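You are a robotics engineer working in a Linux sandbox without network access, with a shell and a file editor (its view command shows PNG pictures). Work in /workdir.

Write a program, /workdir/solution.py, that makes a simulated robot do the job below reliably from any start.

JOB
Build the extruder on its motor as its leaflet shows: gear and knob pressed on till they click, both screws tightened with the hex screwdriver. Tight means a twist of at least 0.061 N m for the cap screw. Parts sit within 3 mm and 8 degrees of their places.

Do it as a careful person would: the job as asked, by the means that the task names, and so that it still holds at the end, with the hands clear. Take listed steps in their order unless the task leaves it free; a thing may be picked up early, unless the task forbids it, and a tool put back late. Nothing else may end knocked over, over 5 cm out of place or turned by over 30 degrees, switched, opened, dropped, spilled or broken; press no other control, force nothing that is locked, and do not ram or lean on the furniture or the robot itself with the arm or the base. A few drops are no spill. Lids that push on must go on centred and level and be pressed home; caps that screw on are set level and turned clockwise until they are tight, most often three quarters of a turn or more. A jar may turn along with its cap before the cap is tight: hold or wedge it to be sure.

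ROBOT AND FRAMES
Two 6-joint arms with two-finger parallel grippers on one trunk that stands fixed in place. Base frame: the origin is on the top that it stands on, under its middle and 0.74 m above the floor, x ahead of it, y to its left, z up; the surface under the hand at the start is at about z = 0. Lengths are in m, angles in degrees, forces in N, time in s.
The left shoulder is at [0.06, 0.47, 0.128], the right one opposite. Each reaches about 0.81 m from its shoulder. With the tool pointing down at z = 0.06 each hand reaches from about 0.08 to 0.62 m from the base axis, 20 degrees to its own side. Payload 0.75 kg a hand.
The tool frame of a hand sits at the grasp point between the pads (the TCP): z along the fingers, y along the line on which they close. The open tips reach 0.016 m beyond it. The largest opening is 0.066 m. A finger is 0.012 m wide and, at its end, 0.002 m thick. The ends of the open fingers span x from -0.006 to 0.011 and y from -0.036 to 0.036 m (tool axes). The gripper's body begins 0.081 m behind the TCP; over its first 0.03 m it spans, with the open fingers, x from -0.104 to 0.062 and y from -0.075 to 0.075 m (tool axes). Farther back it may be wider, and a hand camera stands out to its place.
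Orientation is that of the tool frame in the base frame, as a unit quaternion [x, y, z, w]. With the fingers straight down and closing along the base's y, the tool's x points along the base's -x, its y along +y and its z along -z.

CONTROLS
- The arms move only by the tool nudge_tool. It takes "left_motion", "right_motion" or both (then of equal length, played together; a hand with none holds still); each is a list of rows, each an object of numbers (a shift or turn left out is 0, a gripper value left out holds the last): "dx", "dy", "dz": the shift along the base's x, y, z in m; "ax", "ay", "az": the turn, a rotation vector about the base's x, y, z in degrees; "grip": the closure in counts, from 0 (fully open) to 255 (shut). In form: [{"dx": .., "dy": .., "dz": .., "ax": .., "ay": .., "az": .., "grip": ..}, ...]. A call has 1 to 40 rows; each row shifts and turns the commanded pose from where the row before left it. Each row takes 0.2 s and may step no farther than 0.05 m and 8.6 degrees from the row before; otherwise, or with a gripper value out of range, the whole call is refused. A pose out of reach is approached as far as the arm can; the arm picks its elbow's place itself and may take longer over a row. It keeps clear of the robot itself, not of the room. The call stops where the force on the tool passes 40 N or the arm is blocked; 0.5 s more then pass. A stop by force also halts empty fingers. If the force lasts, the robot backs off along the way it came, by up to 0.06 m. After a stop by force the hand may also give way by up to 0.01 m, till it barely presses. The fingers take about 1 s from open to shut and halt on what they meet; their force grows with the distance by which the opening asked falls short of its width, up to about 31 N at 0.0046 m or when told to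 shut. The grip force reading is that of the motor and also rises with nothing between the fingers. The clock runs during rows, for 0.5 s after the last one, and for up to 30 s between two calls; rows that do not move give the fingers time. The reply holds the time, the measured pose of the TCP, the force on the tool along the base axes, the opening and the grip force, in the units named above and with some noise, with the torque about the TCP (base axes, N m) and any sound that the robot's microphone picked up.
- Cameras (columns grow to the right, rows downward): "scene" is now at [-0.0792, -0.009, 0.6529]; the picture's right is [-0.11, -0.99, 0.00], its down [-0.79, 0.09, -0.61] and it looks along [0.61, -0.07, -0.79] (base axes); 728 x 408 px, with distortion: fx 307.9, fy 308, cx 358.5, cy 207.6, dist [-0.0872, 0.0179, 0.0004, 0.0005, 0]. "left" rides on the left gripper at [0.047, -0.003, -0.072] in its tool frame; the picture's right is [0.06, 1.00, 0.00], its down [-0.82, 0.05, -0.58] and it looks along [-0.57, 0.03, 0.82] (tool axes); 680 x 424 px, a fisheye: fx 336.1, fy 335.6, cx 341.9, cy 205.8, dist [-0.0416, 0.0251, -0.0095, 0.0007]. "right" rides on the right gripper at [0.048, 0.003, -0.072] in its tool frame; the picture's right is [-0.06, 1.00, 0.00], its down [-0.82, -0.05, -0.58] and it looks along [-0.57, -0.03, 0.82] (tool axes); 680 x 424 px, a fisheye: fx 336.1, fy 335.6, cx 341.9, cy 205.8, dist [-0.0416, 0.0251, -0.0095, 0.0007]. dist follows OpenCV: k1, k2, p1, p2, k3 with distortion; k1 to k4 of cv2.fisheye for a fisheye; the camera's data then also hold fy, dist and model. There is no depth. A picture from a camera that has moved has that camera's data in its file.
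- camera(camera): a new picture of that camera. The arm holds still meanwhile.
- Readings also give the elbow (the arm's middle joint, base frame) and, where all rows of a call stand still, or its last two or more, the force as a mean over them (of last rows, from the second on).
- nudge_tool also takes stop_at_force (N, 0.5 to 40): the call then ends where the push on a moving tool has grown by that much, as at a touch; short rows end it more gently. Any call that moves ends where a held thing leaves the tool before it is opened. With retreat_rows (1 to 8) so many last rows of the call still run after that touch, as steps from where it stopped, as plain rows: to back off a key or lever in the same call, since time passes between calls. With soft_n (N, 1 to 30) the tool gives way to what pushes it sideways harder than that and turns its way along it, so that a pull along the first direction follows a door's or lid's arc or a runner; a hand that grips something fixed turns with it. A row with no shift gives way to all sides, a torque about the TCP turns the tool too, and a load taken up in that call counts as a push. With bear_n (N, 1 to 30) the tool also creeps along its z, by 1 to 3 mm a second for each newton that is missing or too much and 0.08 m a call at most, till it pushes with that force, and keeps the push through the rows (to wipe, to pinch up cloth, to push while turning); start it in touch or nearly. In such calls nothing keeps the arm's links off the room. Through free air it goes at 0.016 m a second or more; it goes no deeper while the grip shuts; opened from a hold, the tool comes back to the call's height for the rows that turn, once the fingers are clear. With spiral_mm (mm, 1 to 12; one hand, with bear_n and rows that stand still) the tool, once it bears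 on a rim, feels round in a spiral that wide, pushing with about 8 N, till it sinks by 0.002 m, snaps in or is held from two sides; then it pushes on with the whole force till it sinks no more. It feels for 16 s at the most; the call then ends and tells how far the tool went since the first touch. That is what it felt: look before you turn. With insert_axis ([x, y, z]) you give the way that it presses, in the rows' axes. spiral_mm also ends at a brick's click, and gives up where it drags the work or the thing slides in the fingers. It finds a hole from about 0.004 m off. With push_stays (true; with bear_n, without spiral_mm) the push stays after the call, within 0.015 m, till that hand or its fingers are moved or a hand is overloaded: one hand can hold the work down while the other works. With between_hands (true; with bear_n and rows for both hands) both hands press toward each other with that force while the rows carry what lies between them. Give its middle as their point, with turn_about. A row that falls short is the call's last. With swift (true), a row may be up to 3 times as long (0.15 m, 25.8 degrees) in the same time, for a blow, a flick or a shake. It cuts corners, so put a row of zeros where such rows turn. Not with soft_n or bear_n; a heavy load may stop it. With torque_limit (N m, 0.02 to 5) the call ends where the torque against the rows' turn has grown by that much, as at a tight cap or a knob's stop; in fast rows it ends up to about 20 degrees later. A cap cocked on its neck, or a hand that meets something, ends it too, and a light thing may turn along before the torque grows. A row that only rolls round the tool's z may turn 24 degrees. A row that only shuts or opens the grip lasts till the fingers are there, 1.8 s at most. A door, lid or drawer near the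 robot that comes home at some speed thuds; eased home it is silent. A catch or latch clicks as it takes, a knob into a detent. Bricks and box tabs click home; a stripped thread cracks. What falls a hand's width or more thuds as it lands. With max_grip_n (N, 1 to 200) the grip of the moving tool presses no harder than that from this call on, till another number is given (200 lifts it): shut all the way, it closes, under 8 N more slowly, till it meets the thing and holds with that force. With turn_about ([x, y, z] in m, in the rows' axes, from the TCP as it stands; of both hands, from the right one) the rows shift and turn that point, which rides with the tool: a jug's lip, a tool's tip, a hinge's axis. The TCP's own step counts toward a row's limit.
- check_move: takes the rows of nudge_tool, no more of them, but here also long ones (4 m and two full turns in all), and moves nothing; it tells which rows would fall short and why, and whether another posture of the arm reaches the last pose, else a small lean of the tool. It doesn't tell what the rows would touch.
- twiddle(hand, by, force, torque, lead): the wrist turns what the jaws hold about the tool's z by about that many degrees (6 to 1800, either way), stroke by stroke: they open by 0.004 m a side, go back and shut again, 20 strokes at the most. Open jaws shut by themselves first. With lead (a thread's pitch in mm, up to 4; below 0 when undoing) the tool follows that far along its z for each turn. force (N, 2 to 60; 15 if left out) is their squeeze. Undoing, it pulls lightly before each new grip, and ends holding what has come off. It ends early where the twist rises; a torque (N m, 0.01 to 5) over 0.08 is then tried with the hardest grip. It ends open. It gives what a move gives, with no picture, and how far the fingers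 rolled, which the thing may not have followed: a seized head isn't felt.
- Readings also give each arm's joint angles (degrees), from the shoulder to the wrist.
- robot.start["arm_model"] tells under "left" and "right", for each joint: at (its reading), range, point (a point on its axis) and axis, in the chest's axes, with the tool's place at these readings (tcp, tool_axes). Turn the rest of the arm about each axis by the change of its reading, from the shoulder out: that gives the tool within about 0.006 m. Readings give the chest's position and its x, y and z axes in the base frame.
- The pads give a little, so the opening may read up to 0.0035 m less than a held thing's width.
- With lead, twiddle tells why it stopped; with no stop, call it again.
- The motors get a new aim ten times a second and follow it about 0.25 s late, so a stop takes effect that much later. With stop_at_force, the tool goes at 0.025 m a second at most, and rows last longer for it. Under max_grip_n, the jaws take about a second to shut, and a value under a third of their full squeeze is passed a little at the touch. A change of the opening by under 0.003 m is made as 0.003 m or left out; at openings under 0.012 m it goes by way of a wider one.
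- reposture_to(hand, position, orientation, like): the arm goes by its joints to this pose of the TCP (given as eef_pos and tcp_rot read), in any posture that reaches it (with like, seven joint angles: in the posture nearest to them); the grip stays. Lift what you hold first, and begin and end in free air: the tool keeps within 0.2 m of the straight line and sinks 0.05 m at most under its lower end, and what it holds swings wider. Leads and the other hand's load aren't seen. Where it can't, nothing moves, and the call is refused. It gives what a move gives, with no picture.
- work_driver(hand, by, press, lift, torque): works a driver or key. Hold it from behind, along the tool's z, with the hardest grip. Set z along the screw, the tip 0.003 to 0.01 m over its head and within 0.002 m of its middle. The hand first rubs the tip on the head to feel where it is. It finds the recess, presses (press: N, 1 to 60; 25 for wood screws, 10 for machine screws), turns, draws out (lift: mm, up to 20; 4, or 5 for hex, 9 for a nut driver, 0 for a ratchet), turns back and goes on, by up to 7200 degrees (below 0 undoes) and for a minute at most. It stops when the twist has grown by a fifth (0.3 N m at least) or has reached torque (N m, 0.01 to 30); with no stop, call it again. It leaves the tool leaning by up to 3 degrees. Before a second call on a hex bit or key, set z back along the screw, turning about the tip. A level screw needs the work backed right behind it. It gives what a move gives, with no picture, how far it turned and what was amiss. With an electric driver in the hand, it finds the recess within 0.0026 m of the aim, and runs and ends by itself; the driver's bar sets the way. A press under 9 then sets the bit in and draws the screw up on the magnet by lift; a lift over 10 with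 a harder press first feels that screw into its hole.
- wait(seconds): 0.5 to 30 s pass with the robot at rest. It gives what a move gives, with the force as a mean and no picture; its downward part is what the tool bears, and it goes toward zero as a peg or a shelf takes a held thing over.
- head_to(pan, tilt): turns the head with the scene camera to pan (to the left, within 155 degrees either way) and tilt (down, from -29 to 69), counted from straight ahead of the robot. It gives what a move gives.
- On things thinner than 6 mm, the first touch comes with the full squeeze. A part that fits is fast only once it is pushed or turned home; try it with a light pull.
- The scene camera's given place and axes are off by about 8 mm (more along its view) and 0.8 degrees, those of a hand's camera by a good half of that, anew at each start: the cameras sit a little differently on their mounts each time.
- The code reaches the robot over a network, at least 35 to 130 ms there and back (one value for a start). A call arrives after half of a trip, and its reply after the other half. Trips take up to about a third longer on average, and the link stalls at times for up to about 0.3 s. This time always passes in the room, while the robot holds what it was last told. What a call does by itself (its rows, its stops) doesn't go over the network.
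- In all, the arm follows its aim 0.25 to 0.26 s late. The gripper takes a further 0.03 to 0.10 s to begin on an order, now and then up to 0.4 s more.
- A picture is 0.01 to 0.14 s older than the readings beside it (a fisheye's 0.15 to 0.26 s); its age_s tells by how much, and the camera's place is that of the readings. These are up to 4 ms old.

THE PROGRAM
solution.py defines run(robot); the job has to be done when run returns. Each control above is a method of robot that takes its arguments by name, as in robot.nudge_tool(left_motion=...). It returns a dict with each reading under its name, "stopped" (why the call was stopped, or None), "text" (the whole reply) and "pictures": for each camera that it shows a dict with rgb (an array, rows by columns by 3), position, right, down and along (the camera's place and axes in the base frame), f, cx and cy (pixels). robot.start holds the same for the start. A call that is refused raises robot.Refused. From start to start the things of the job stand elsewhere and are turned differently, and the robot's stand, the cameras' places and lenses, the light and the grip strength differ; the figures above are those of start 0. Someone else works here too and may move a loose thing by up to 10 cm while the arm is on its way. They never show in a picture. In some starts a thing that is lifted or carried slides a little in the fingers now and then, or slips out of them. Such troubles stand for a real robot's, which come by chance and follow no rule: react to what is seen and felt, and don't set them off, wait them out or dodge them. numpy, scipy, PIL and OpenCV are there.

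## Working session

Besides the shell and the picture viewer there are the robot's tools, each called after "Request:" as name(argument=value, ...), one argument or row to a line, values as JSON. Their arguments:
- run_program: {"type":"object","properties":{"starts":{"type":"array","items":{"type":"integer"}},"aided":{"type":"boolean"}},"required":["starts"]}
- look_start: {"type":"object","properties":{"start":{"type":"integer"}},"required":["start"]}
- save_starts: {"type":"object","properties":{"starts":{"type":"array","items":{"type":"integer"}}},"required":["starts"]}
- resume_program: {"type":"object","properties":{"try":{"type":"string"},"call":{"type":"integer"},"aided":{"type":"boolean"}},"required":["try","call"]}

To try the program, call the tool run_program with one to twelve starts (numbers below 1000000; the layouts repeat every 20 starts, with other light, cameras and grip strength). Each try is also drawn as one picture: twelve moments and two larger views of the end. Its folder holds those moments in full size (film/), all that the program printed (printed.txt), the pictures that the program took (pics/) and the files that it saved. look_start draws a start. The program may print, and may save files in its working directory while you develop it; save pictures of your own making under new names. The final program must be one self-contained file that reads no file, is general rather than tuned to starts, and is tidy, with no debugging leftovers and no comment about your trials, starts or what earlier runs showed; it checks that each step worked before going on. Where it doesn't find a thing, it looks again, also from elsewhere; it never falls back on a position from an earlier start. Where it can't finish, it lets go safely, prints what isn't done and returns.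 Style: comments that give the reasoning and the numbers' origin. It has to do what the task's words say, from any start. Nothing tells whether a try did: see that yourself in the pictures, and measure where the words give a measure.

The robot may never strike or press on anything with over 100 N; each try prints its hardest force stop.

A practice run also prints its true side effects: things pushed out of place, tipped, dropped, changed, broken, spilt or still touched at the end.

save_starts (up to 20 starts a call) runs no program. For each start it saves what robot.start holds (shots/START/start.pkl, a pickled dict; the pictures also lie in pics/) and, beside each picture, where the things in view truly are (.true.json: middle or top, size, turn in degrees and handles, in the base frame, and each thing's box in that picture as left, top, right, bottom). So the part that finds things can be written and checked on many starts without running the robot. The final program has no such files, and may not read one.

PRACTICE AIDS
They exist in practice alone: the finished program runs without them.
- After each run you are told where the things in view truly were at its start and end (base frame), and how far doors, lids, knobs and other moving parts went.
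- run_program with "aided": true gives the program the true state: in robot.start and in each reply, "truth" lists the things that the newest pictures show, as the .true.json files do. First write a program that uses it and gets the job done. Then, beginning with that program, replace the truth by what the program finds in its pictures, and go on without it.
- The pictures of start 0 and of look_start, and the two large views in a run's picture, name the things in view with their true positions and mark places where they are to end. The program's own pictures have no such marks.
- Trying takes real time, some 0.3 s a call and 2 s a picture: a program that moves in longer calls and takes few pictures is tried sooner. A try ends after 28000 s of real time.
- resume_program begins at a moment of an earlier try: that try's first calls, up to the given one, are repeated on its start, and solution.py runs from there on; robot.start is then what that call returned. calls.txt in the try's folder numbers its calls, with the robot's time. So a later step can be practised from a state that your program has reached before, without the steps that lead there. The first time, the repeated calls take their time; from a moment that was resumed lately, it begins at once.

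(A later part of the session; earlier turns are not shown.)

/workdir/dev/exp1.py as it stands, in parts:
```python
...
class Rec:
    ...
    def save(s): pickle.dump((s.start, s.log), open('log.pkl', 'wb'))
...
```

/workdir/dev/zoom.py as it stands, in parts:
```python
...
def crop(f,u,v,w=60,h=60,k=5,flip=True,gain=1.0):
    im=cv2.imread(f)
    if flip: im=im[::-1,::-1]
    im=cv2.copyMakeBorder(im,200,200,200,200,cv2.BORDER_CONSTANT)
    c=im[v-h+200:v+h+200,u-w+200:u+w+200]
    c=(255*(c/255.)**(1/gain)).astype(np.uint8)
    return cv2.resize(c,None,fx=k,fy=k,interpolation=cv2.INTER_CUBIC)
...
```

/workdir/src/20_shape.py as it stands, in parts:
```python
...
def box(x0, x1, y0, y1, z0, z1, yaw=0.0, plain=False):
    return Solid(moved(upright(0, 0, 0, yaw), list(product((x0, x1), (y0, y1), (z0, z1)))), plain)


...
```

Request:
run_program(
  starts=[871,892,913,934,955,976,998,1019,1024,1057,1069,1085],
)

```text
start 871: the program ran to its end; ended at 1889 s after 1190 calls; force stops 0; side effects: none; picture: runs/047_start871/film.png
truly, at the start (base frame, m): extruder body middle [0.169, -0.063, 0.011], turned -103.0 degrees; pivot bush middle [0.343, -0.123, 0.008], turned -158.0 degrees; tension lever middle [0.139, 0.142, 0.007], turned -79.0 degrees; idler bearing middle [0.283, -0.082, 0.004], turned 89.0 degrees; extruder cover middle [0.276, 0.179, 0.007], turned -6.0 degrees; pressure spring middle [0.17, -0.149, 0.005], turned -116.0 degrees; cap screw middle [0.345, -0.15, 0.022], turned 90.0 degrees; cap screw middle [0.345, -0.184, 0.022], turned 90.0 degrees; drive gear middle [0.22, -0.138, 0.007], turned 159.0 degrees; feed knob middle [0.393, 0.058, 0.007], turned -149.0 degrees; hex screwdriver middle [0.343, -0.231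, 0.076], turned -90.0 degrees; spring rest middle [0.245, -0.22, 0.003], turned -90.0 degrees; extruder leaflet middle [0.55, 0.101, 0.133], turned -86.0 degrees; spent cartridge middle [0.292, 0.386, 0.028], turned -78.0 degrees; new cartridge middle [0.261, 0.483, 0.028], turned -155.0 degrees; fan hood middle [0.39, 0.48, 0.02], turned -96.0 degrees
truly, at the end (base frame, m): extruder body middle [0.29, 0.02, 0.071], turned -90.0 degrees; tension lever middle [0.303, 0.024, 0.073], turned -89.0 degrees; idler bearing middle [0.29, -0.002, 0.075], turned -179.0 degrees; extruder cover middle [0.291, 0.02, 0.089], turned -90.0 degrees; cap screw middle [0.267, -0.003, 0.073], turned 17.0 degrees; cap screw middle [0.266, 0.044, 0.073], turned -139.0 degrees; feed knob middle [0.29, 0.02, 0.095], turned -23.0 degrees; hex screwdriver middle [0.348, -0.231, 0.076], turned -90.0 degrees; spent cartridge middle [0.292, 0.386, 0.028], turned -78.0 degrees; new cartridge middle [0.261, 0.483, 0.028], turned -155.0 degrees; spring rest middle [0.245, -0.22, 0.003], turned -90.0 degrees; fan hood middle [0.39, 0.48, 0.02], turned -96.0 degrees; filter tub middle [0.28, 0.64, 0.033], turned -90.0 degrees
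The extruder is built.

start 892: the program ran to its end; ended at 1585 s after 985 calls; force stops 0; side effects: none; picture: runs/047_start892/film.png
truly, at the start (base frame, m): extruder body middle [0.241, 0.144, 0.011], turned -111.0 degrees; pivot bush middle [0.379, 0.007, 0.008], turned -7.0 degrees; tension lever middle [0.02, 0.113, 0.007], turned 16.0 degrees; idler bearing middle [0.163, -0.025, 0.004], turned -37.0 degrees; extruder cover middle [0.395, 0.15, 0.007], turned -141.0 degrees; pressure spring middle [0.387, 0.068, 0.005], turned -162.0 degrees; cap screw middle [0.345, -0.15, 0.022], turned 90.0 degrees; cap screw middle [0.345, -0.184, 0.022], turned 90.0 degrees; drive gear middle [0.201, -0.081, 0.007], turned 178.0 degrees; feed knob middle [0.349, -0.078, 0.007], turned -81.0 degrees; hex screwdriver middle [0.343, -0.231, 0.076], turned -90.0 degrees; extruder leaflet middle [0.57, 0.033, 0.133], turned -89.0 degrees; spent cartridge middle [0.292, 0.386, 0.028], turned -78.0 degrees; spring rest middle [0.245, -0.22, 0.003], turned -90.0 degrees; new cartridge middle [0.261, 0.483, 0.028], turned -155.0 degrees; fan hood middle [0.39, 0.48, 0.02], turned -96.0 degrees
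truly, at the end (base frame, m): extruder body middle [0.29, 0.02, 0.071], turned -90.0 degrees; tension lever middle [0.303, 0.025, 0.073], turned -89.0 degrees; idler bearing middle [0.291, -0.001, 0.075], turned 65.0 degrees; extruder cover middle [0.291, 0.02, 0.089], turned -90.0 degrees; cap screw middle [0.267, -0.003, 0.073], turned 41.0 degrees; cap screw middle [0.266, 0.044, 0.073], turned 160.0 degrees; feed knob middle [0.29, 0.02, 0.095], turned -141.0 degrees; hex screwdriver middle [0.343, -0.23, 0.076], turned -90.0 degrees; spent cartridge middle [0.292, 0.386, 0.028], turned -78.0 degrees; new cartridge middle [0.261, 0.483, 0.028], turned -155.0 degrees; spring rest middle [0.245, -0.22, 0.003], turned -90.0 degrees; fan hood middle [0.39, 0.48, 0.02], turned -96.0 degrees; filter tub middle [0.28, 0.64, 0.033], turned -90.0 degrees
The extruder is built.

start 913: the program ran to its end; ended at 1403 s after 937 calls; force stops 0; side effects: none; picture: runs/047_start913/film.png
truly, at the start (base frame, m): extruder body middle [0.415, 0.221, 0.011], turned -111.0 degrees; pivot bush middle [0.39, 0.021, 0.008], turned -99.0 degrees; tension lever middle [0.31, 0.159, 0.007], turned 73.0 degrees; idler bearing middle [0.217, 0.122, 0.004], turned 2.0 degrees; extruder cover middle [0.224, -0.055, 0.007], turned 63.0 degrees; pressure spring middle [0.401, -0.137, 0.005], turned 77.0 degrees; cap screw middle [0.395, -0.2, 0.022], turned 90.0 degrees; cap screw middle [0.395, -0.234, 0.022], turned 90.0 degrees; drive gear middle [0.423, -0.032, 0.007], turned -5.0 degrees; feed knob middle [0.212, -0.292, 0.007], turned 123.0 degrees; hex screwdriver middle [0.393, -0.281, 0.076], turned -90.0 degrees; spring rest middle [0.295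, -0.27, 0.003], turned -90.0 degrees; spent cartridge middle [0.342, 0.336, 0.028], turned -78.0 degrees; extruder leaflet middle [0.607, -0.077, 0.133], turned -94.0 degrees; new cartridge middle [0.311, 0.433, 0.028], turned -155.0 degrees; fan hood middle [0.44, 0.43, 0.02], turned -96.0 degrees
truly, at the end (base frame, m): extruder body middle [0.34, -0.03, 0.071], turned -90.0 degrees; pivot bush middle [0.364, -0.054, 0.074], turned -20.0 degrees; tension lever middle [0.354, -0.025, 0.073], turned -91.0 degrees; idler bearing middle [0.34, -0.05, 0.075], turned 61.0 degrees; extruder cover middle [0.341, -0.03, 0.089], turned -90.0 degrees; pressure spring middle [0.345, -0.01, 0.072], turned -90.0 degrees; cap screw middle [0.317, -0.053, 0.073], turned 95.0 degrees; cap screw middle [0.317, -0.006, 0.073], turned -121.0 degrees; drive gear middle [0.34, -0.03, 0.074], turned -24.0 degrees; feed knob middle [0.34, -0.03, 0.095], turned 94.0 degrees; hex screwdriver middle [0.397, -0.279, 0.076], turned -90.0 degrees; spent cartridge middle [0.342, 0.336, 0.028], turned -78.0 degrees; new cartridge middle [0.311, 0.433, 0.028], turned -155.0 degrees; spring rest middle [0.295, -0.27, 0.003], turned -90.0 degrees; fan hood middle [0.44, 0.43, 0.02], turned -96.0 degrees; filter tub middle [0.33, 0.59, 0.033], turned -90.0 degrees
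The extruder is built.

start 934: the program ran to its end; ended at 998 s after 685 calls; force stops 0; side effects: none; picture: runs/047_start934/film.png
truly, at the start (base frame, m): extruder body middle [0.111, -0.047, 0.011], turned 175.0 degrees; pivot bush middle [0.168, -0.043, 0.008], turned -167.0 degrees; tension lever middle [0.366, 0.018, 0.007], turned -56.0 degrees; idler bearing middle [0.399, -0.238, 0.004], turned 71.0 degrees; extruder cover middle [0.3, 0.117, 0.007], turned -80.0 degrees; pressure spring middle [0.416, -0.114, 0.005], turned 3.0 degrees; cap screw middle [0.345, -0.3, 0.022], turned 90.0 degrees; cap screw middle [0.345, -0.334, 0.022], turned 90.0 degrees; drive gear middle [0.271, -0.252, 0.007], turned 74.0 degrees; feed knob middle [0.112, -0.281, 0.007], turned -35.0 degrees; hex screwdriver middle [0.343, -0.381, 0.076], turned -90.0 degrees; spring rest middle [0.245, -0.37, 0.003], turned -90.0 degrees; spent cartridge middle [0.292, 0.235, 0.028], turned -78.0 degrees; extruder leaflet middle [0.567, -0.076, 0.133], turned -90.0 degrees; new cartridge middle [0.261, 0.333, 0.028], turned -155.0 degrees; fan hood middle [0.39, 0.33, 0.02], turned -96.0 degrees
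truly, at the end (base frame, m): extruder body middle [0.29, -0.13, 0.071], turned -91.0 degrees; tension lever middle [0.304, -0.125, 0.073], turned -91.0 degrees; extruder cover middle [0.291, -0.129, 0.089], turned -91.0 degrees; cap screw middle [0.169, -0.003, 0.003], turned 103.0 degrees; cap screw middle [0.345, -0.334, 0.022], turned 90.0 degrees; feed knob middle [0.112, -0.281, 0.007], turned -35.0 degrees; hex screwdriver middle [0.343, -0.381, 0.076], turned -90.0 degrees; new cartridge middle [0.261, 0.333, 0.028], turned -155.0 degrees; spent cartridge middle [0.292, 0.235, 0.028], turned -78.0 degrees; spring rest middle [0.245, -0.37, 0.003], turned -90.0 degrees; filter tub middle [0.28, 0.49, 0.033], turned -90.0 degrees; fan hood middle [0.39, 0.33, 0.02], turned -96.0 degrees; fume filter leaflet middle [0.559, 0.49, 0.133], turned -90.0 degrees
Trying again to put in the screw: the screw does not go in
Trying again to put in the screw: neither hand can get at the motor
Trying again to put in the screw: neither hand can get at the motor
Trying again to put in the screw: neither hand can get at the motor
Trying again to put in the screw: neither hand can get at the motor
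Trying again to put in the screw: neither hand can get at the motor
Trying again to put in the screw: neither hand can get at the motor
Trying again to put in the screw: neither hand can get at the motor
Trying again to put in the screw: neither hand can get at the motor
Trying again to put in the screw: neither hand can get at the motor
Trying again to put in the screw: neither hand can get at the motor
Trying again to put in the screw: neither hand can get at the motor
Giving up: could not put in the screw. Not done: put in the screw, put in the screw, tighten a screw, tighten a screw, put the driver back, put in the knob, press the knob on, straighten the lever.

start 955: the program ran to its end; ended at 1507 s after 976 calls; force stops 0; side effects: none; picture: runs/047_start955/film.png
truly, at the start (base frame, m): extruder body middle [0.128, -0.052, 0.011], turned -140.0 degrees; pivot bush middle [0.492, 0.222, 0.008], turned 43.0 degrees; tension lever middle [0.202, 0.125, 0.007], turned -106.0 degrees; idler bearing middle [0.269, -0.164, 0.004], turned 173.0 degrees; extruder cover middle [0.407, 0.141, 0.007], turned -52.0 degrees; pressure spring middle [0.394, -0.159, 0.005], turned 170.0 degrees; cap screw middle [0.395, -0.2, 0.022], turned 90.0 degrees; cap screw middle [0.395, -0.234, 0.022], turned 90.0 degrees; drive gear middle [0.225, -0.206, 0.007], turned -91.0 degrees; feed knob middle [0.438, -0.037, 0.007], turned 35.0 degrees; hex screwdriver middle [0.393, -0.281, 0.076], turned -90.0 degrees; spring rest middle [0.295, -0.27, 0.003], turned -90.0 degrees; extruder leaflet middle [0.597, -0.032, 0.133], turned -90.0 degrees; spent cartridge middle [0.342, 0.335, 0.028], turned -78.0 degrees; new cartridge middle [0.311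, 0.433, 0.028], turned -155.0 degrees; fan hood middle [0.44, 0.43, 0.02], turned -96.0 degrees
truly, at the end (base frame, m): extruder body middle [0.34, -0.03, 0.071], turned -89.0 degrees; tension lever middle [0.353, -0.026, 0.073], turned -90.0 degrees; idler bearing middle [0.34, -0.052, 0.075], turned -54.0 degrees; extruder cover middle [0.34, -0.031, 0.089], turned -89.0 degrees; pressure spring middle [0.345, -0.01, 0.071], turned 90.0 degrees; cap screw middle [0.317, -0.053, 0.073], turned 71.0 degrees; cap screw middle [0.317, -0.007, 0.073], turned 145.0 degrees; feed knob middle [0.34, -0.03, 0.095], turned -43.0 degrees; hex screwdriver middle [0.397, -0.282, 0.076], turned -90.0 degrees; spent cartridge middle [0.342, 0.335, 0.028], turned -78.0 degrees; new cartridge middle [0.311, 0.433, 0.028], turned -155.0 degrees; spring rest middle [0.295, -0.27, 0.003], turned -90.0 degrees; fan hood middle [0.44, 0.43, 0.02], turned -96.0 degrees; filter tub middle [0.33, 0.59, 0.033], turned -90.0 degrees
Trying again to tighten a screw: the driver has shifted too far in the fingers
The extruder is built.

start 976: the program ran to its end; ended at 1849 s after 1212 calls; force stops 0; side effects: none; picture: runs/047_start976/film.png
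truly, at the start (base frame, m): extruder body middle [0.193, 0.199, 0.011], turned 64.0 degrees; pivot bush middle [0.103, 0.271, 0.008], turned 129.0 degrees; tension lever middle [0.324, 0.145, 0.007], turned -145.0 degrees; idler bearing middle [0.429, -0.168, 0.004], turned -120.0 degrees; extruder cover middle [0.311, 0.282, 0.007], turned 143.0 degrees; pressure spring middle [0.307, -0.093, 0.005], turned 48.0 degrees; cap screw middle [0.345, -0.15, 0.022], turned 90.0 degrees; cap screw middle [0.345, -0.184, 0.022], turned 90.0 degrees; drive gear middle [0.433, -0.05, 0.007], turned -96.0 degrees; feed knob middle [0.101, 0.052, 0.007], turned -160.0 degrees; hex screwdriver middle [0.343, -0.231, 0.076], turned -90.0 degrees; spent cartridge middle [0.292, 0.385, 0.028], turned -78.0 degrees; spring rest middle [0.245, -0.22, 0.003], turned -90.0 degrees; extruder leaflet middle [0.572, 0.01, 0.133], turned -89.0 degrees; fan hood middle [0.39, 0.48, 0.02], turned -96.0 degrees; new cartridge middle [0.261, 0.483, 0.028], turned -155.0 degrees
truly, at the end (base frame, m): extruder body middle [0.29, 0.019, 0.071], turned -90.0 degrees; tension lever middle [0.304, 0.025, 0.073], turned -90.0 degrees; idler bearing middle [0.29, -0.001, 0.075], turned 60.0 degrees; extruder cover middle [0.29, 0.019, 0.089], turned -90.0 degrees; cap screw middle [0.267, -0.004, 0.073], turned 25.0 degrees; cap screw middle [0.267, 0.044, 0.073], turned -133.0 degrees; feed knob middle [0.29, 0.02, 0.095], turned -25.0 degrees; hex screwdriver middle [0.348, -0.231, 0.076], turned -90.0 degrees; spent cartridge middle [0.292, 0.385, 0.028], turned -78.0 degrees; new cartridge middle [0.261, 0.483, 0.028], turned -155.0 degrees; spring rest middle [0.245, -0.22, 0.003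], turned -90.0 degrees; fan hood middle [0.39, 0.48, 0.02], turned -96.0 degrees; filter tub middle [0.28, 0.64, 0.033], turned -90.0 degrees
Trying again to put in the spring: the spring is not where it was
The extruder is built.

start 998: the program ran to its end; ended at 1525 s after 1004 calls; force stops 0; side effects: none; picture: runs/047_start998/film.png
truly, at the start (base frame, m): extruder body middle [0.369, 0.111, 0.011], turned -95.0 degrees; pivot bush middle [0.309, 0.108, 0.008], turned -16.0 degrees; tension lever middle [0.197, 0.15, 0.007], turned 2.0 degrees; idler bearing middle [0.228, -0.05, 0.004], turned 166.0 degrees; extruder cover middle [0.398, 0.229, 0.007], turned -175.0 degrees; pressure spring middle [0.219, -0.221, 0.005], turned -10.0 degrees; cap screw middle [0.395, -0.2, 0.022], turned 90.0 degrees; cap screw middle [0.395, -0.234, 0.022], turned 90.0 degrees; drive gear middle [0.078, -0.203, 0.007], turned -59.0 degrees; feed knob middle [0.432, 0.006, 0.007], turned -138.0 degrees; hex screwdriver middle [0.393, -0.281, 0.076], turned -90.0 degrees; spent cartridge middle [0.342, 0.336, 0.028], turned -78.0 degrees; extruder leaflet middle [0.598, 0.023, 0.133], turned -90.0 degrees; spring rest middle [0.295, -0.27, 0.003], turned -90.0 degrees; new cartridge middle [0.311, 0.433, 0.028], turned -155.0 degrees; fan hood middle [0.44, 0.43, 0.02], turned -96.0 degrees
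truly, at the end (base frame, m): extruder body middle [0.34, -0.03, 0.071], turned -90.0 degrees; tension lever middle [0.353, -0.026, 0.073], turned -89.0 degrees; idler bearing middle [0.34, -0.051, 0.075], turned -90.0 degrees; extruder cover middle [0.34, -0.03, 0.089], turned -90.0 degrees; cap screw middle [0.317, -0.053, 0.073], turned 98.0 degrees; cap screw middle [0.317, -0.006, 0.073], turned -131.0 degrees; feed knob middle [0.34, -0.03, 0.095], turned -65.0 degrees; hex screwdriver middle [0.398, -0.278, 0.076], turned -90.0 degrees; spent cartridge middle [0.342, 0.336, 0.028], turned -78.0 degrees; new cartridge middle [0.311, 0.433, 0.028], turned -155.0 degrees; spring rest middle [0.295, -0.27, 0.003], turned -90.0 degrees; fan hood middle [0.44, 0.43, 0.02], turned -96.0 degrees; filter tub middle [0.33, 0.59, 0.033], turned -90.0 degrees
Trying again to tighten a screw: the driver has shifted too far in the fingers
The extruder is built.

start 1019: the program ran to its end; ended at 1979 s after 1231 calls; force stops 0; side effects: none; picture: runs/047_start1019/film.png
truly, at the start (base frame, m): extruder body middle [0.11, 0.085, 0.011], turned -31.0 degrees; pivot bush middle [0.272, 0.179, 0.008], turned -16.0 degrees; tension lever middle [0.137, -0.205, 0.007], turned -26.0 degrees; idler bearing middle [0.412, -0.179, 0.004], turned -5.0 degrees; extruder cover middle [0.269, 0.029, 0.007], turned 95.0 degrees; pressure spring middle [0.174, -0.104, 0.005], turned -57.0 degrees; cap screw middle [0.345, -0.3, 0.022], turned 90.0 degrees; cap screw middle [0.345, -0.334, 0.022], turned 90.0 degrees; drive gear middle [0.417, -0.054, 0.007], turned -140.0 degrees; feed knob middle [0.249, -0.493, 0.007], turned -25.0 degrees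; hex screwdriver middle [0.343, -0.381, 0.076], turned -90.0 degrees; fume filter leaflet middle [0.559, 0.49, 0.133], turned -90.0 degrees; filter tub middle [0.28, 0.49, 0.033], turned -90.0 degrees; fan hood middle [0.39, 0.33, 0.02], turned -96.0 degrees; new cartridge middle [0.261, 0.333, 0.028], turned -155.0 degrees; spring rest middle [0.245, -0.37, 0.003], turned -90.0 degrees
truly, at the end (base frame, m): extruder body middle [0.29, -0.13, 0.071], turned -90.0 degrees; tension lever middle [0.302, -0.125, 0.073], turned -89.0 degrees; idler bearing middle [0.289, -0.152, 0.075], turned 68.0 degrees; extruder cover middle [0.291, -0.13, 0.089], turned -90.0 degrees; pressure spring middle [0.294, -0.108, 0.072], turned -90.0 degrees; cap screw middle [0.267, -0.153, 0.073], turned 124.0 degrees; cap screw middle [0.267, -0.107, 0.073], turned 101.0 degrees; feed knob middle [0.29, -0.13, 0.095], turned -10.0 degrees; hex screwdriver middle [0.343, -0.378, 0.076], turned -90.0 degrees; new cartridge middle [0.261, 0.333, 0.028], turned -155.0 degrees; spent cartridge middle [0.292, 0.235, 0.028], turned -78.0 degrees; spring rest middle [0.245, -0.37, 0.003], turned -90.0 degrees; filter tub middle [0.28, 0.49, 0.033], turned -90.0 degrees; fan hood middle [0.39, 0.33, 0.02], turned -96.0 degrees; fume filter leaflet middle [0.559, 0.49, 0.133], turned -90.0 degrees
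Trying again to put in the screw: the screw does not go in
The extruder is built.

start 1024: the program ran to its end; ended at 1406 s after 941 calls; force stops 0; side effects: none; picture: runs/047_start1024/film.png
truly, at the start (base frame, m): extruder body middle [0.324, 0.141, 0.011], turned 174.0 degrees; pivot bush middle [0.074, -0.127, 0.008], turned 9.0 degrees; tension lever middle [0.39, 0.006, 0.007], turned -40.0 degrees; idler bearing middle [0.134, -0.334, 0.004], turned 63.0 degrees; extruder cover middle [0.152, 0.146, 0.007], turned 110.0 degrees; pressure spring middle [0.177, -0.295, 0.005], turned 156.0 degrees; cap screw middle [0.345, -0.2, 0.022], turned 90.0 degrees; cap screw middle [0.345, -0.234, 0.022], turned 90.0 degrees; drive gear middle [0.194, 0.081, 0.007], turned 159.0 degrees; feed knob middle [0.065, -0.239, 0.007], turned 37.0 degrees; hex screwdriver middle [0.343, -0.281, 0.076], turned -90.0 degrees; spent cartridge middle [0.292, 0.336, 0.028], turned -78.0 degrees; extruder leaflet middle [0.555, 0.049, 0.133], turned -88.0 degrees; spring rest middle [0.245, -0.27, 0.003], turned -90.0 degrees; new cartridge middle [0.261, 0.433, 0.028], turned -155.0 degrees; fan hood middle [0.39, 0.43, 0.02], turned -96.0 degrees
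truly, at the end (base frame, m): extruder body middle [0.29, -0.03, 0.071], turned -90.0 degrees; tension lever middle [0.304, -0.025, 0.073], turned -90.0 degrees; idler bearing middle [0.291, -0.05, 0.075], turned 123.0 degrees; extruder cover middle [0.291, -0.03, 0.089], turned -90.0 degrees; cap screw middle [0.267, -0.053, 0.073], turned 95.0 degrees; cap screw middle [0.267, -0.006, 0.073], turned -126.0 degrees; feed knob middle [0.29, -0.03, 0.095], turned -10.0 degrees; hex screwdriver middle [0.347, -0.278, 0.076], turned -91.0 degrees; spent cartridge middle [0.292, 0.336, 0.028], turned -78.0 degrees; new cartridge middle [0.261, 0.433, 0.028], turned -155.0 degrees; spring rest middle [0.245, -0.27, 0.003], turned -90.0 degrees; fan hood middle [0.39, 0.43, 0.02], turned -96.0 degrees; filter tub middle [0.28, 0.59, 0.033], turned -90.0 degrees
The extruder is built.

start 1057: the program ran to its end; ended at 1526 s after 1011 calls; force stops 0; side effects: none; picture: runs/047_start1057/film.png
truly, at the start (base frame, m): extruder body middle [0.318, 0.055, 0.011], turned -11.0 degrees; pivot bush middle [0.414, -0.203, 0.008], turned 170.0 degrees; tension lever middle [0.098, 0.054, 0.007], turned 69.0 degrees; idler bearing middle [0.252, -0.248, 0.004], turned -175.0 degrees; extruder cover middle [0.161, -0.124, 0.007], turned 27.0 degrees; pressure spring middle [0.183, -0.189, 0.005], turned 71.0 degrees; cap screw middle [0.345, -0.25, 0.022], turned 90.0 degrees; cap screw middle [0.345, -0.284, 0.022], turned 90.0 degrees; drive gear middle [0.364, -0.077, 0.007], turned -120.0 degrees; feed knob middle [0.23, -0.2, 0.007], turned 71.0 degrees; hex screwdriver middle [0.343, -0.331, 0.076], turned -90.0 degrees; spring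 rest middle [0.245, -0.32, 0.003], turned -90.0 degrees; extruder leaflet middle [0.555, -0.076, 0.133], turned -90.0 degrees; spent cartridge middle [0.292, 0.286, 0.028], turned -78.0 degrees; new cartridge middle [0.261, 0.383, 0.028], turned -155.0 degrees; fan hood middle [0.39, 0.38, 0.02], turned -96.0 degrees
truly, at the end (base frame, m): extruder body middle [0.29, -0.08, 0.071], turned -90.0 degrees; pivot bush middle [0.313, -0.103, 0.074], turned 49.0 degrees; tension lever middle [0.302, -0.075, 0.073], turned -89.0 degrees; idler bearing middle [0.289, -0.101, 0.075], turned -170.0 degrees; extruder cover middle [0.291, -0.081, 0.089], turned -90.0 degrees; pressure spring middle [0.294, -0.059, 0.072], turned 90.0 degrees; cap screw middle [0.267, -0.103, 0.073], turned 102.0 degrees; cap screw middle [0.267, -0.056, 0.073], turned 127.0 degrees; feed knob middle [0.29, -0.08, 0.095], turned -33.0 degrees; hex screwdriver middle [0.343, -0.331, 0.076], turned -90.0 degrees; new cartridge middle [0.261, 0.383, 0.028], turned -155.0 degrees; spent cartridge middle [0.292, 0.286, 0.028], turned -78.0 degrees; spring rest middle [0.245, -0.32, 0.003], turned -90.0 degrees; fan hood middle [0.39, 0.38, 0.02], turned -96.0 degrees; filter tub middle [0.28, 0.54, 0.033], turned -90.0 degrees
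Trying again to tighten a screw: the driver has shifted too far in the fingers
The extruder is built.

start 1069: the program ran to its end; ended at 1600 s after 1023 calls; force stops 0; side effects: none; picture: runs/047_start1069/film.png
truly, at the start (base frame, m): extruder body middle [0.342, 0.231, 0.011], turned 127.0 degrees; pivot bush middle [0.423, 0.093, 0.008], turned 20.0 degrees; tension lever middle [0.213, 0.133, 0.007], turned -31.0 degrees; idler bearing middle [0.447, 0.011, 0.004], turned 24.0 degrees; extruder cover middle [0.348, 0.332, 0.007], turned -29.0 degrees; pressure spring middle [0.335, -0.089, 0.005], turned 57.0 degrees; cap screw middle [0.395, -0.1, 0.022], turned 90.0 degrees; cap screw middle [0.395, -0.134, 0.022], turned 90.0 degrees; drive gear middle [0.401, -0.252, 0.007], turned 77.0 degrees; feed knob middle [0.216, 0.009, 0.007], turned -139.0 degrees; hex screwdriver middle [0.393, -0.181, 0.076], turned -90.0 degrees; spring rest middle [0.295, -0.17, 0.003], turned -90.0 degrees; spent cartridge middle [0.342, 0.435, 0.028], turned -78.0 degrees; extruder leaflet middle [0.619, 0.19, 0.133], turned -92.0 degrees; new cartridge middle [0.311, 0.533, 0.028], turned -155.0 degrees; fan hood middle [0.44, 0.53, 0.02], turned -96.0 degrees
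truly, at the end (base frame, m): extruder body middle [0.34, 0.07, 0.071], turned -89.0 degrees; tension lever middle [0.353, 0.076, 0.073], turned -89.0 degrees; idler bearing middle [0.34, 0.05, 0.075], turned 15.0 degrees; extruder cover middle [0.34, 0.069, 0.089], turned -90.0 degrees; cap screw middle [0.317, 0.046, 0.073], turned 164.0 degrees; cap screw middle [0.317, 0.094, 0.073], turned 156.0 degrees; feed knob middle [0.34, 0.07, 0.095], turned -20.0 degrees; hex screwdriver middle [0.398, -0.182, 0.076], turned -90.0 degrees; spent cartridge middle [0.342, 0.435, 0.028], turned -78.0 degrees; spring rest middle [0.295, -0.17, 0.003], turned -90.0 degrees; new cartridge middle [0.311, 0.533, 0.028], turned -155.0 degrees; fan hood middle [0.44, 0.53, 0.02], turned -96.0 degrees
Trying again to put in the lever: the lever slipped out of the fingers
The extruder is built.

start 1085: the program ran to its end; ended at 1397 s after 940 calls; force stops 0; side effects: none; picture: runs/047_start1085/film.png
truly, at the start (base frame, m): extruder body middle [0.414, -0.122, 0.011], turned -161.0 degrees; pivot bush middle [0.336, 0.194, 0.008], turned 156.0 degrees; tension lever middle [0.207, 0.241, 0.007], turned 134.0 degrees; idler bearing middle [0.378, 0.144, 0.004], turned 22.0 degrees; extruder cover middle [0.35, 0.065, 0.007], turned -163.0 degrees; pressure spring middle [0.246, -0.211, 0.005], turned 21.0 degrees; cap screw middle [0.395, -0.2, 0.022], turned 90.0 degrees; cap screw middle [0.395, -0.234, 0.022], turned 90.0 degrees; drive gear middle [0.525, -0.276, 0.007], turned -105.0 degrees; feed knob middle [0.144, -0.06, 0.007], turned -67.0 degrees; hex screwdriver middle [0.393, -0.281, 0.076], turned -90.0 degrees; spring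 rest middle [0.295, -0.27, 0.003], turned -90.0 degrees; extruder leaflet middle [0.569, 0.098, 0.133], turned -90.0 degrees; spent cartridge middle [0.342, 0.335, 0.028], turned -78.0 degrees; new cartridge middle [0.311, 0.433, 0.028], turned -155.0 degrees; fan hood middle [0.44, 0.43, 0.02], turned -96.0 degrees
truly, at the end (base frame, m): extruder body middle [0.341, -0.03, 0.071], turned -90.0 degrees; tension lever middle [0.353, -0.026, 0.073], turned -90.0 degrees; idler bearing middle [0.34, -0.052, 0.075], turned -142.0 degrees; extruder cover middle [0.34, -0.031, 0.089], turned -89.0 degrees; cap screw middle [0.317, -0.054, 0.073], turned 88.0 degrees; cap screw middle [0.317, -0.007, 0.073], turned -121.0 degrees; feed knob middle [0.34, -0.03, 0.095], turned -126.0 degrees; hex screwdriver middle [0.397, -0.279, 0.076], turned -90.0 degrees; spent cartridge middle [0.342, 0.335, 0.028], turned -78.0 degrees; new cartridge middle [0.311, 0.433, 0.028], turned -155.0 degrees; spring rest middle [0.295, -0.27, 0.003], turned -90.0 degrees; fan hood middle [0.44, 0.43, 0.02], turned -96.0 degrees; filter tub middle [0.33, 0.59, 0.033], turned -90.0 degrees
The extruder is built.
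```

```bash
cd /workdir; for s in 934 1019; do ls runs/047_start$s/pics | grep png | sed 's/.png//' | sort -n | tr '\n' ' '; echo; echo; done; cat src/60_cell.py
```

```text
000_left 000_right 000_scene 006_scene 011_left 016_left 021_left 026_left 032_right 037_right 042_right 047_right 052_scene 057_right 061_right 066_right 071_right 076_right 080_right 084_right 091_right 114_right 120_scene 124_right 129_right 133_right 137_right 141_right 145_right 148_right 153_right 172_right 176_scene 180_left 186_right 191_right 196_right 200_right 204_right 208_right 225_right 230_scene 234_right 238_right 242_right 246_right 250_right 253_right 257_right 265_right 279_right 283_scene 287_right 291_right 296_right 299_right 304_right 307_right 312_right 333_right 337_right 354_scene 358_left 363_right 367_right 371_right 375_right 379_right 382_right 386_right 401_right 405_scene 409_left 413_left 417_left 421_left 425_left 429_left 441_right 445_right 454_right 458_right 462_right 465_right 469_right 475_right 491_right 495_right 510_right 514_right 518_right 522_right 527_right 531_right 534_right 538_right 547_right 551_right 558_right 562_right 569_right 573_right 579_right 583_right 594_right 598_right 603_right 607_right 616_right 621_right 632_right 636_right 646_right 651_right 662_right 667_right 682_right 687_right 692_right 697_right 702_right 707_right 712_right 717_right 722_right 728_right 733_right 

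000_left 000_right 000_scene 006_scene 011_left 016_left 021_left 026_left 033_right 038_right 043_right 048_right 053_scene 058_left 065_right 075_right 078_right 083_right 087_right 091_right 098_right 121_right 126_scene 130_left 136_right 149_right 152_right 156_right 160_right 165_right 181_right 185_scene 189_right 194_right 198_right 201_right 205_right 209_right 213_right 236_right 240_right 264_right 268_right 281_right 285_scene 289_right 293_right 297_right 303_right 306_right 310_right 313_right 319_right 339_right 343_scene 347_right 351_right 355_right 359_right 364_right 367_right 373_right 394_right 398_right 417_scene 421_right 425_right 432_right 435_right 439_right 443_right 450_right 460_right 465_scene 469_left 475_right 480_right 483_right 488_right 492_right 496_right 501_right 519_right 523_right 536_right 541_right 545_right 550_right 553_right 557_right 561_right 567_right 577_right 589_right 594_right 598_right 603_right 606_right 610_right 613_right 618_right 632_right 636_right 643_right 647_right 657_right 662_right 678_right 682_right 694_right 698_right 712_right 716_right 733_right 737_right 745_right 749_right 759_right 764_right 782_right 787_right 803_right 817_right 821_right 825_right 829_right 833_right 836_right 840_right 844_right 855_right 859_right 865_left 873_left 879_left 884_left 887_left 891_left 906_left 917_left 922_right 926_right 932_right 936_right 940_right 943_right 948_right 957_right 973_right 985_right 997_right 1008_right 1019_right 1031_right 1060_right 1065_right 1073_right 1085_right 1102_right 1115_right 1131_right 1147_right 1158_right 1172_right 1202_right 1210_right 1226_right 1231_right 1235_right 1239_scene 1243_right 1247_right 1252_right 1255_right 1259_right 1262_right 1266_right 1276_right 1280_right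 



# ---------------------------------------------------------------------------------------------
# The work place: looking at things and getting about between them
# ---------------------------------------------------------------------------------------------

ROUND = 15      # a round part looks the same at any yaw; holds on it are tried in these steps
SLIDE = (0.8, 0.1, 0.8, 0.3, 7.0, 0.3)      # how a part may slide between the pads,
SWING = (6.0, 0.3, 6.0, 0.5, 38.0, 0.5)     # and how at the worst
SWIVEL = (0, 0, 0, 0, 0, 15.0)              # how the lever may turn about its round hub, if that is what they pinch


class Thing(Frame):
    """Something on the table, which looks the same after each period of yaw. A fit must score the
    least to count, which is about two thirds of what the thing scores in a close picture. Its heart
    is the middle of its coloured bulk. It is upset once it may have tumbled."""

    def __init__(self, cell, name, shape, colour, least, period=360):
        super().__init__(cell.world, None, np.eye(4), np.zeros(6))
        self.name, self.shape, self.colour, self.least, self.period = name, shape, colour, least, period
        self.known, self.seated, self.upset, self.heart = False, False, False, shape.middle
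        cell.things.append(self)

    def lying(self, spot, yaw, rest):
        """Its pose on the table with its heart over the spot, tipped by the rest's turn."""
        tipped = upright(0, 0, 0, yaw) @ pose(rotation=turn(rest))
        low = 0.0 if not np.any(rest) and self.shape is not SPRING else moved(tipped, self.shape.corners)[:, 2].min()
        return pose((*(spot - moved(tipped, self.heart)[:2]), -low)) @ tipped

    def lay(self, spot, spread, yaw=0.0, yaw_spread=90.0, rest=(0, 0, 0), propped=False):
        """Supposes it to lie so, on the table alone or propped up on something."""
        self.put(None, self.lying(spot, yaw, rest), np.zeros(6))
        slopes = carried(pose(self.heart, self.local[:3, :3].T))
        level = (2, 8, 8) if propped else (0.4, 1.5, 1.5) if np.any(rest) else (0.05, 0.1, 0.1)
        self.world.cov[self.slot, self.slot] = slopes @ np.diag(np.square([spread, spread, *level, yaw_spread])) @ slopes.T

    def shown_by(self, fit):
        return fit.score >= self.least and fit.count >= 25

    def forget(self):
        self.put(None, np.eye(4), np.zeros(6))
        self.known = self.seated = False


def hand_pose(point, yaw, lean):
    """Fingers down, then leant towards the hand's camera, which at yaw 0 is on the side of -x."""
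    return upright(*point, yaw) @ pose(rotation=turn((0, -lean, 0))) @ DOWN


def spaced(extent, step):
    """Values a step apart that come within half a step of anything up to that extent from zero."""
    count = int(round(extent / step))
    return np.arange(-count, count + 1) * step


class Cell:
    def __init__(self, robot):
        self.robot, self.world, self.things = robot, World(), []
        self.arms = [Arm(robot, self.world, hand) for hand in ('right', 'left')]
        self.head = Frame(self.world, None, np.eye(4), np.zeros(6))
        self.eye = Frame(self.world, self.head, np.eye(4), (6, 6, 9, 0.7, 0.7, 0.7))
        self.scene = self.distances = None

    def known(self):
        """The things whose places are known, but for those in a hand."""
        return [thing for thing in self.things if thing.known and all(thing is not arm.load for arm in self.arms)]

    # Looking

    def look(self, arm):
        view = arm.picture()
        arm.mask_fingers(view)
        return view

    def look_down(self):
        """A picture of the whole work area from the head, with the arms out of the way."""
        for arm in self.arms:
            self.park(arm)
        self.robot.head_to(pan=0, tilt=66)
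        self.robot.wait(seconds=0.5)
        self.scene = View(self.robot.camera(camera='scene')['pictures']['scene'], self.eye)
        self.head.local = self.scene.told

    def map_obstacles(self):
        self.distances = Chart(self.scene, self.known()).distances()

    def paint(self, view, thing):
        """The thing's colour in the picture, scaled so that it sums to 1 over a silhouette full of it.
        Grey is no guide, as shadows have it too."""
        if thing.colour is GREY:
            return None
        at, like = inverse(view.camera.at) @ thing.at, likeness(view.tint(), thing.colour)
        if thing.shape is SCREW:
            # Dark patches that are wider than a screw say nothing for it or against it.
            size = int(10 * view.focal[0] / length(moved(at, SCREW.middle))) | 1
            like[cv2.morphologyEx(np.uint8(like > -0.5), cv2.MORPH_OPEN, np.ones((size, size), np.uint8)) > 0] = 0
        return like * view.free / np.float32(max(np.sum(view.silhouette(thing.shape, at) & view.free), 30))

    def search(self, view, thing, paint=None, screens=(), shifts=(0,)):
        """Fits the thing to the picture, trying as widely as its pose is in doubt, at these shifts along its z."""
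        into = inverse(view.camera.at)
        expected, shape = into @ thing.at, SEATED_COVER if thing.shape is COVER and thing.seated else thing.shape
        sight = unit(moved(expected, shape.middle))
        others = [(other.shape, into @ other.at) for other in self.things if other.known and other is not thing
                  and length(np.cross(moved(into @ other.at, other.shape.middle), sight)) < other.shape.radius + shape.radius]
        others += [(screen, into @ at) for screen, at in screens]
        points, pixels, _, _ = view.outline(shape, expected, others)
        if len(points) < 8:
            return Fit(expected)
        middle = points.mean(0)
        sight, about = moved(expected, middle), carried(pose(-middle))
        doubt = self.world.doubt(thing, view.camera) + 0.04 * np.eye(6)
        doubt[:3, :3] += np.outer(*[shape.blur * inverse(expected)[:3, 3]] * 2) * (not thing.seated)
        centred, along = about @ doubt @ about.T, unit(sight) @ expected[:3, :3]
        deep = np.sqrt(along @ centred[:3, :3] @ along)
        reach = 2.5 * view.focal[0] / length(sight) * np.sqrt(np.trace(centred[:3, :3]) - deep ** 2)
        spin = np.diag([1.0, 1.0, float(thing.period > ROUND)])
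        variances, axes = np.linalg.eigh(spin @ doubt[3:, 3:] @ spin)
        changed = lambda change: expected @ pose(middle) @ twist(change) @ pose(-middle)

        def tries(way, extent):
            # The fit pulls in from some 3 pixels off, so the starts lie 6 pixels apart.
            shift = view.project(moved(changed(way), points)) - pixels
            return np.outer(spaced(extent, 6 / length(shift - shift.mean(0)).max()), way)

        ways = [tries(np.r_[0, 0, 0, axis], min(2 * np.sqrt(abs(variance)), thing.period / 2 if abs(axis[2]) > 0.9 else 180))
                for variance, axis in zip(variances, axes.T)] + [tries(np.r_[along, 0, 0, 0], 2 * deep)]
        starts = [changed(sum(changes)) @ pose((0, 0, z)) for changes in product(*ways) for z in shifts]
        return view.find(shape, starts, np.linalg.inv(doubt), reach, others, paint)

    def learn(self, view, thing, fit):
        """Takes in the fit if the picture bears it out."""
        if thing.shown_by(fit):
            self.world.learn(thing, view.camera, fit, thing.shape.blur)
        return thing.shown_by(fit)

    def measure(self, view, thing):
        """Learns the thing's pose from the picture. A seated part that isn't where it was may have been
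        turned on its pin, and is sought more widely."""
        fit = self.search(view, thing, None if thing.seated else self.paint(view, thing))
        if thing.seated and fit.score < thing.least and fit.count >= 25:
            before = self.world.cov.copy()
            thing.loosen(np.multiply(thing.play, (1.5, 1.5, 1, 1, 1, 5)))
            fit = self.search(view, thing)
            if fit.score < thing.least + 0.1:
                self.world.cov = before
                return False
        return self.learn(view, thing, fit)

    def measure_load(self, view, arm):
        """Learns how the part lies in the fingers. If it fits worse than it did, and much better in
        another pose, it has slid, most likely downwards. Bare metal mirrors what is round it, and
        white lies in the hand's shadow, so those colours don't count."""
        part, screens = arm.load, [(finger_solids(arm.held + 2.5), arm.tips.at)]
        paint = 0.4 * self.paint(view, part) if part.shape in (BODY, LEVER, SCREW, KNOB, DRIVER) else None
        view, down = view.unmasked(), np.r_[arm.grip.at[2, :3] * (1, 0, 1), 0, 0, 0]
        swivels = part.shape is LEVER and length((part.at - arm.grip.at)[:3, 3]) < 18
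        part.loosen(np.multiply(SWIVEL, 0.15 * swivels))
        fit = self.search(view, part, paint, screens)
        for wider, margin in [(SLIDE, 0.1)] + [(SWIVEL, 0.1)] * bool(swivels) + [(SWING, 0.2)]:
            if part.shown_by(fit) and arm.last_fit and fit.merit() > arm.last_fit.merit() - 0.1:
                break
            before = self.world.cov.copy()
            if part.shape is DRIVER and wider is SWING:
                # Its long handle can't swing far between the pads, but it can slide a long way.
                other, margin = self.search(view, part, paint, screens, range(-33, 0, 3)), 0.1
                arm.grip.loosen(SLIDE, 15 * down)
            elif wider is SWIVEL:
                part.loosen(SWIVEL)
                other = self.search(view, part, paint, screens)
            else:
                arm.grip.loosen(wider, 2.5 * down)
                other = self.search(view, part, paint, screens)
            if part.shown_by(other) and other.merit([fit]) > fit.merit([other]) + margin:
                note('SLID', part.name, twist_of(inverse(part.at) @ view.camera.at @ other.at), fit.score, other.score)
                fit = other
            else:
                self.world.cov = before
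        if not part.shown_by(fit):
            return False
        if part.shape is DRIVER and arm.last_fit:
            # From one picture to the next, its shift along its length is good to 0.2 mm.
            slide = (inverse(arm.last_fit.at) @ fit.at)[2, 3]
            if abs(slide) > 0.6:
                note('SLIDE', slide)
                part.local, arm.slid = part.local @ pose((0, 0, slide)), arm.slid + slide
        # It looks the same in every picture, so its errors don't average out: its edge points
        # count as 12, and its apparent width as good to 0.75 mm only.
        self.world.learn(part, view.camera, fit, 0.75 / part.shape.size[1], 12 / fit.count)
        arm.last_fit = fit
        return True

    def observe(self, arm, things, view=None):
        """Learns from a picture, as a rule a new one, about these things and the one in the fingers.
        Gives those that it bore out."""
        view = view or self.look(arm)
        seen = [arm.load] if arm.load and self.measure_load(view, arm) else []
        return seen + [thing for thing in things if thing is not arm.load and self.measure(view, thing)]

    # Keeping clear

    def clearance(self, points, but=(), margins=0.0):
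        """How near the points, less their margins, come to any known thing."""
        nearest, margins = 50.0, np.broadcast_to(margins, len(points))
        for thing in self.known():
            if thing not in but:
                local = moved(inverse(thing.at), points)
                near = length(local - thing.shape.middle) - margins < thing.shape.radius + nearest
                if near.any():
                    nearest = min(nearest, (thing.shape.distance(local[near]) - margins[near]).min())
        return nearest

    def room(self, points, margins=0.0):
        """How near they come to whatever else the head's last picture showed."""
        if self.distances is None:
            return 50.0
        cells = np.clip(np.round((points - CELLS[0, 0])[:, :2] / CELL), 0, np.array(CELLS.shape[:2]) - 1).astype(int)
        return (np.maximum(self.distances[tuple(cells.T)], points[:, 2:] - LEVELS).min(1) - margins).min()

    def viewpoint(self, point, distance, yaw=0.0, lean=0.0, arms=None):
        """Brings a hand to a free pose, so far from the point, in which its camera sees the point past
        the fingertips. The yaw wished for counts from the direction in which the arm reaches."""
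        options = []
        for arm in arms or self.arms:
            sight = unit(-(inverse(arm.tips.at) @ arm.camera.at)[:3, 3])
            away = np.asarray(point) - SHOULDERS[arm.hand]
            for more_yaw, other_lean, farther in product(range(-180, 180, 20), range(-20, 70, 10), (0, 50)):
                tips = hand_pose(point, np.degrees(np.arctan2(away[1], away[0])) + yaw + more_yaw, other_lean) @ pose(-(distance + farther) * sight)
                options.append((strain(arm.hand, tips @ inverse(TIPS)) + (more_yaw / 60) ** 2 + ((other_lean - lean) / 20) ** 2
                                + farther / 15 + length(away) / 200, arm, tips))
        for cost, arm, tips in sorted(options, key=lambda option: option[0]):
            points = moved(tips, hand_points(OPEN))
            if cost < np.inf and min(self.clearance(points), self.room(points), points[:, 2].min()) > 22:
                self.travel(arm, arm.tips, tips, lowest=75)      # over the next kit's things, some of which hardly show
                arm.open_to(OPEN)
                return arm
        return None

    def travel(self, arm, frame, goal, lowest=45.0, alone=True):
        """Up, across and down again, and no higher than it takes to clear everything, so that
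        nothing could fall far. The other arm gets out of the way first."""
        for other in self.arms * alone:
            if other is not arm:
                self.park(other)
        start, points = frame.at, moved(inverse(arm.chain.at) @ arm.tips.at, hand_points(arm.width)[::3])
        if arm.load:
            points = np.r_[points, moved(inverse(arm.chain.at) @ arm.load.at, arm.load.shape.corners)]
        other = cKDTree(np.concatenate([moved(other.tips.at, hand_points(other.width)) for other in self.arms if other is not arm]))
        for height in np.arange(min(start[2, 3], goal[2, 3], 320), 330, 15):
            ends = [raised(at, max(0.0, height - at[2, 3])) for at in (start, goal)]
            first, last = (arm.joints_at(frame, at) for at in ends)
            gap = twist_of(inverse(ends[0]) @ ends[1])
            across = [first + s * (last - first) for s in eased(max(length(gap[:3]) / 28, np.abs(last - first).max() / 7))]
            swept = [moved(tool_at(arm.hand, joints + arm.chain.errors(joints)), points) for joints in [first] + across]
            if min(at[:, 2].min() for at in swept) > lowest and all(self.clearance(at) > 14 and self.room(at) > 8 and other.query(at)[0].min() > 25 for at in swept):
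                break
        up, down = (arm.line(frame, a, b, 20) if length((a - b)[:3, 3]) > 1 else [] for a, b in ((start, ends[0]), (ends[1], goal)))
        arm.lead = np.zeros(6)
        arm.follow(up + across + down)
        arm.recall()

    def park(self, arm):
        """High up at its own side, out of the other arm's way and the head's sight."""
        goal = hand_pose((200, np.sign(SHOULDERS[arm.hand][1]) * 330, 290), 0, 0)
        if length((goal - arm.tips.at)[:3, 3]) > 40:
            self.travel(arm, arm.tips, goal, lowest=100, alone=False)
```

```bash
cd /workdir; cat > /tmp/m.py <<'E'
import sys
from PIL import Image, ImageDraw
run=sys.argv[1]; box=tuple(map(int,sys.argv[2].split(','))); cols=int(sys.argv[3]); sc=float(sys.argv[4]); ps=sys.argv[5:]
w,h=int((box[2]-box[0])*sc),int((box[3]-box[1])*sc)
W=Image.new('RGB',(cols*w,((len(ps)+cols-1)//cols)*h))
import glob
for i,p in enumerate(ps):
    f=glob.glob(f'runs/{run}/pics/{int(p):03d}_*.png')[0]
    c=Image.open(f).crop(box).resize((w,h),Image.LANCZOS)
    ImageDraw.Draw(c).text((3,3),p,fill=(255,255,0))
    W.paste(c,((i%cols)*w,(i//cols)*h))
W.save('dev/a.png'); print(W.size)
E
python3 /tmp/m.py 047_start934 170,0,510,300 4 0.94 491 495 510 534 538 547 551 558 562 569 573 579 583 594 598 603
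```

```text
(1276, 1128)
```

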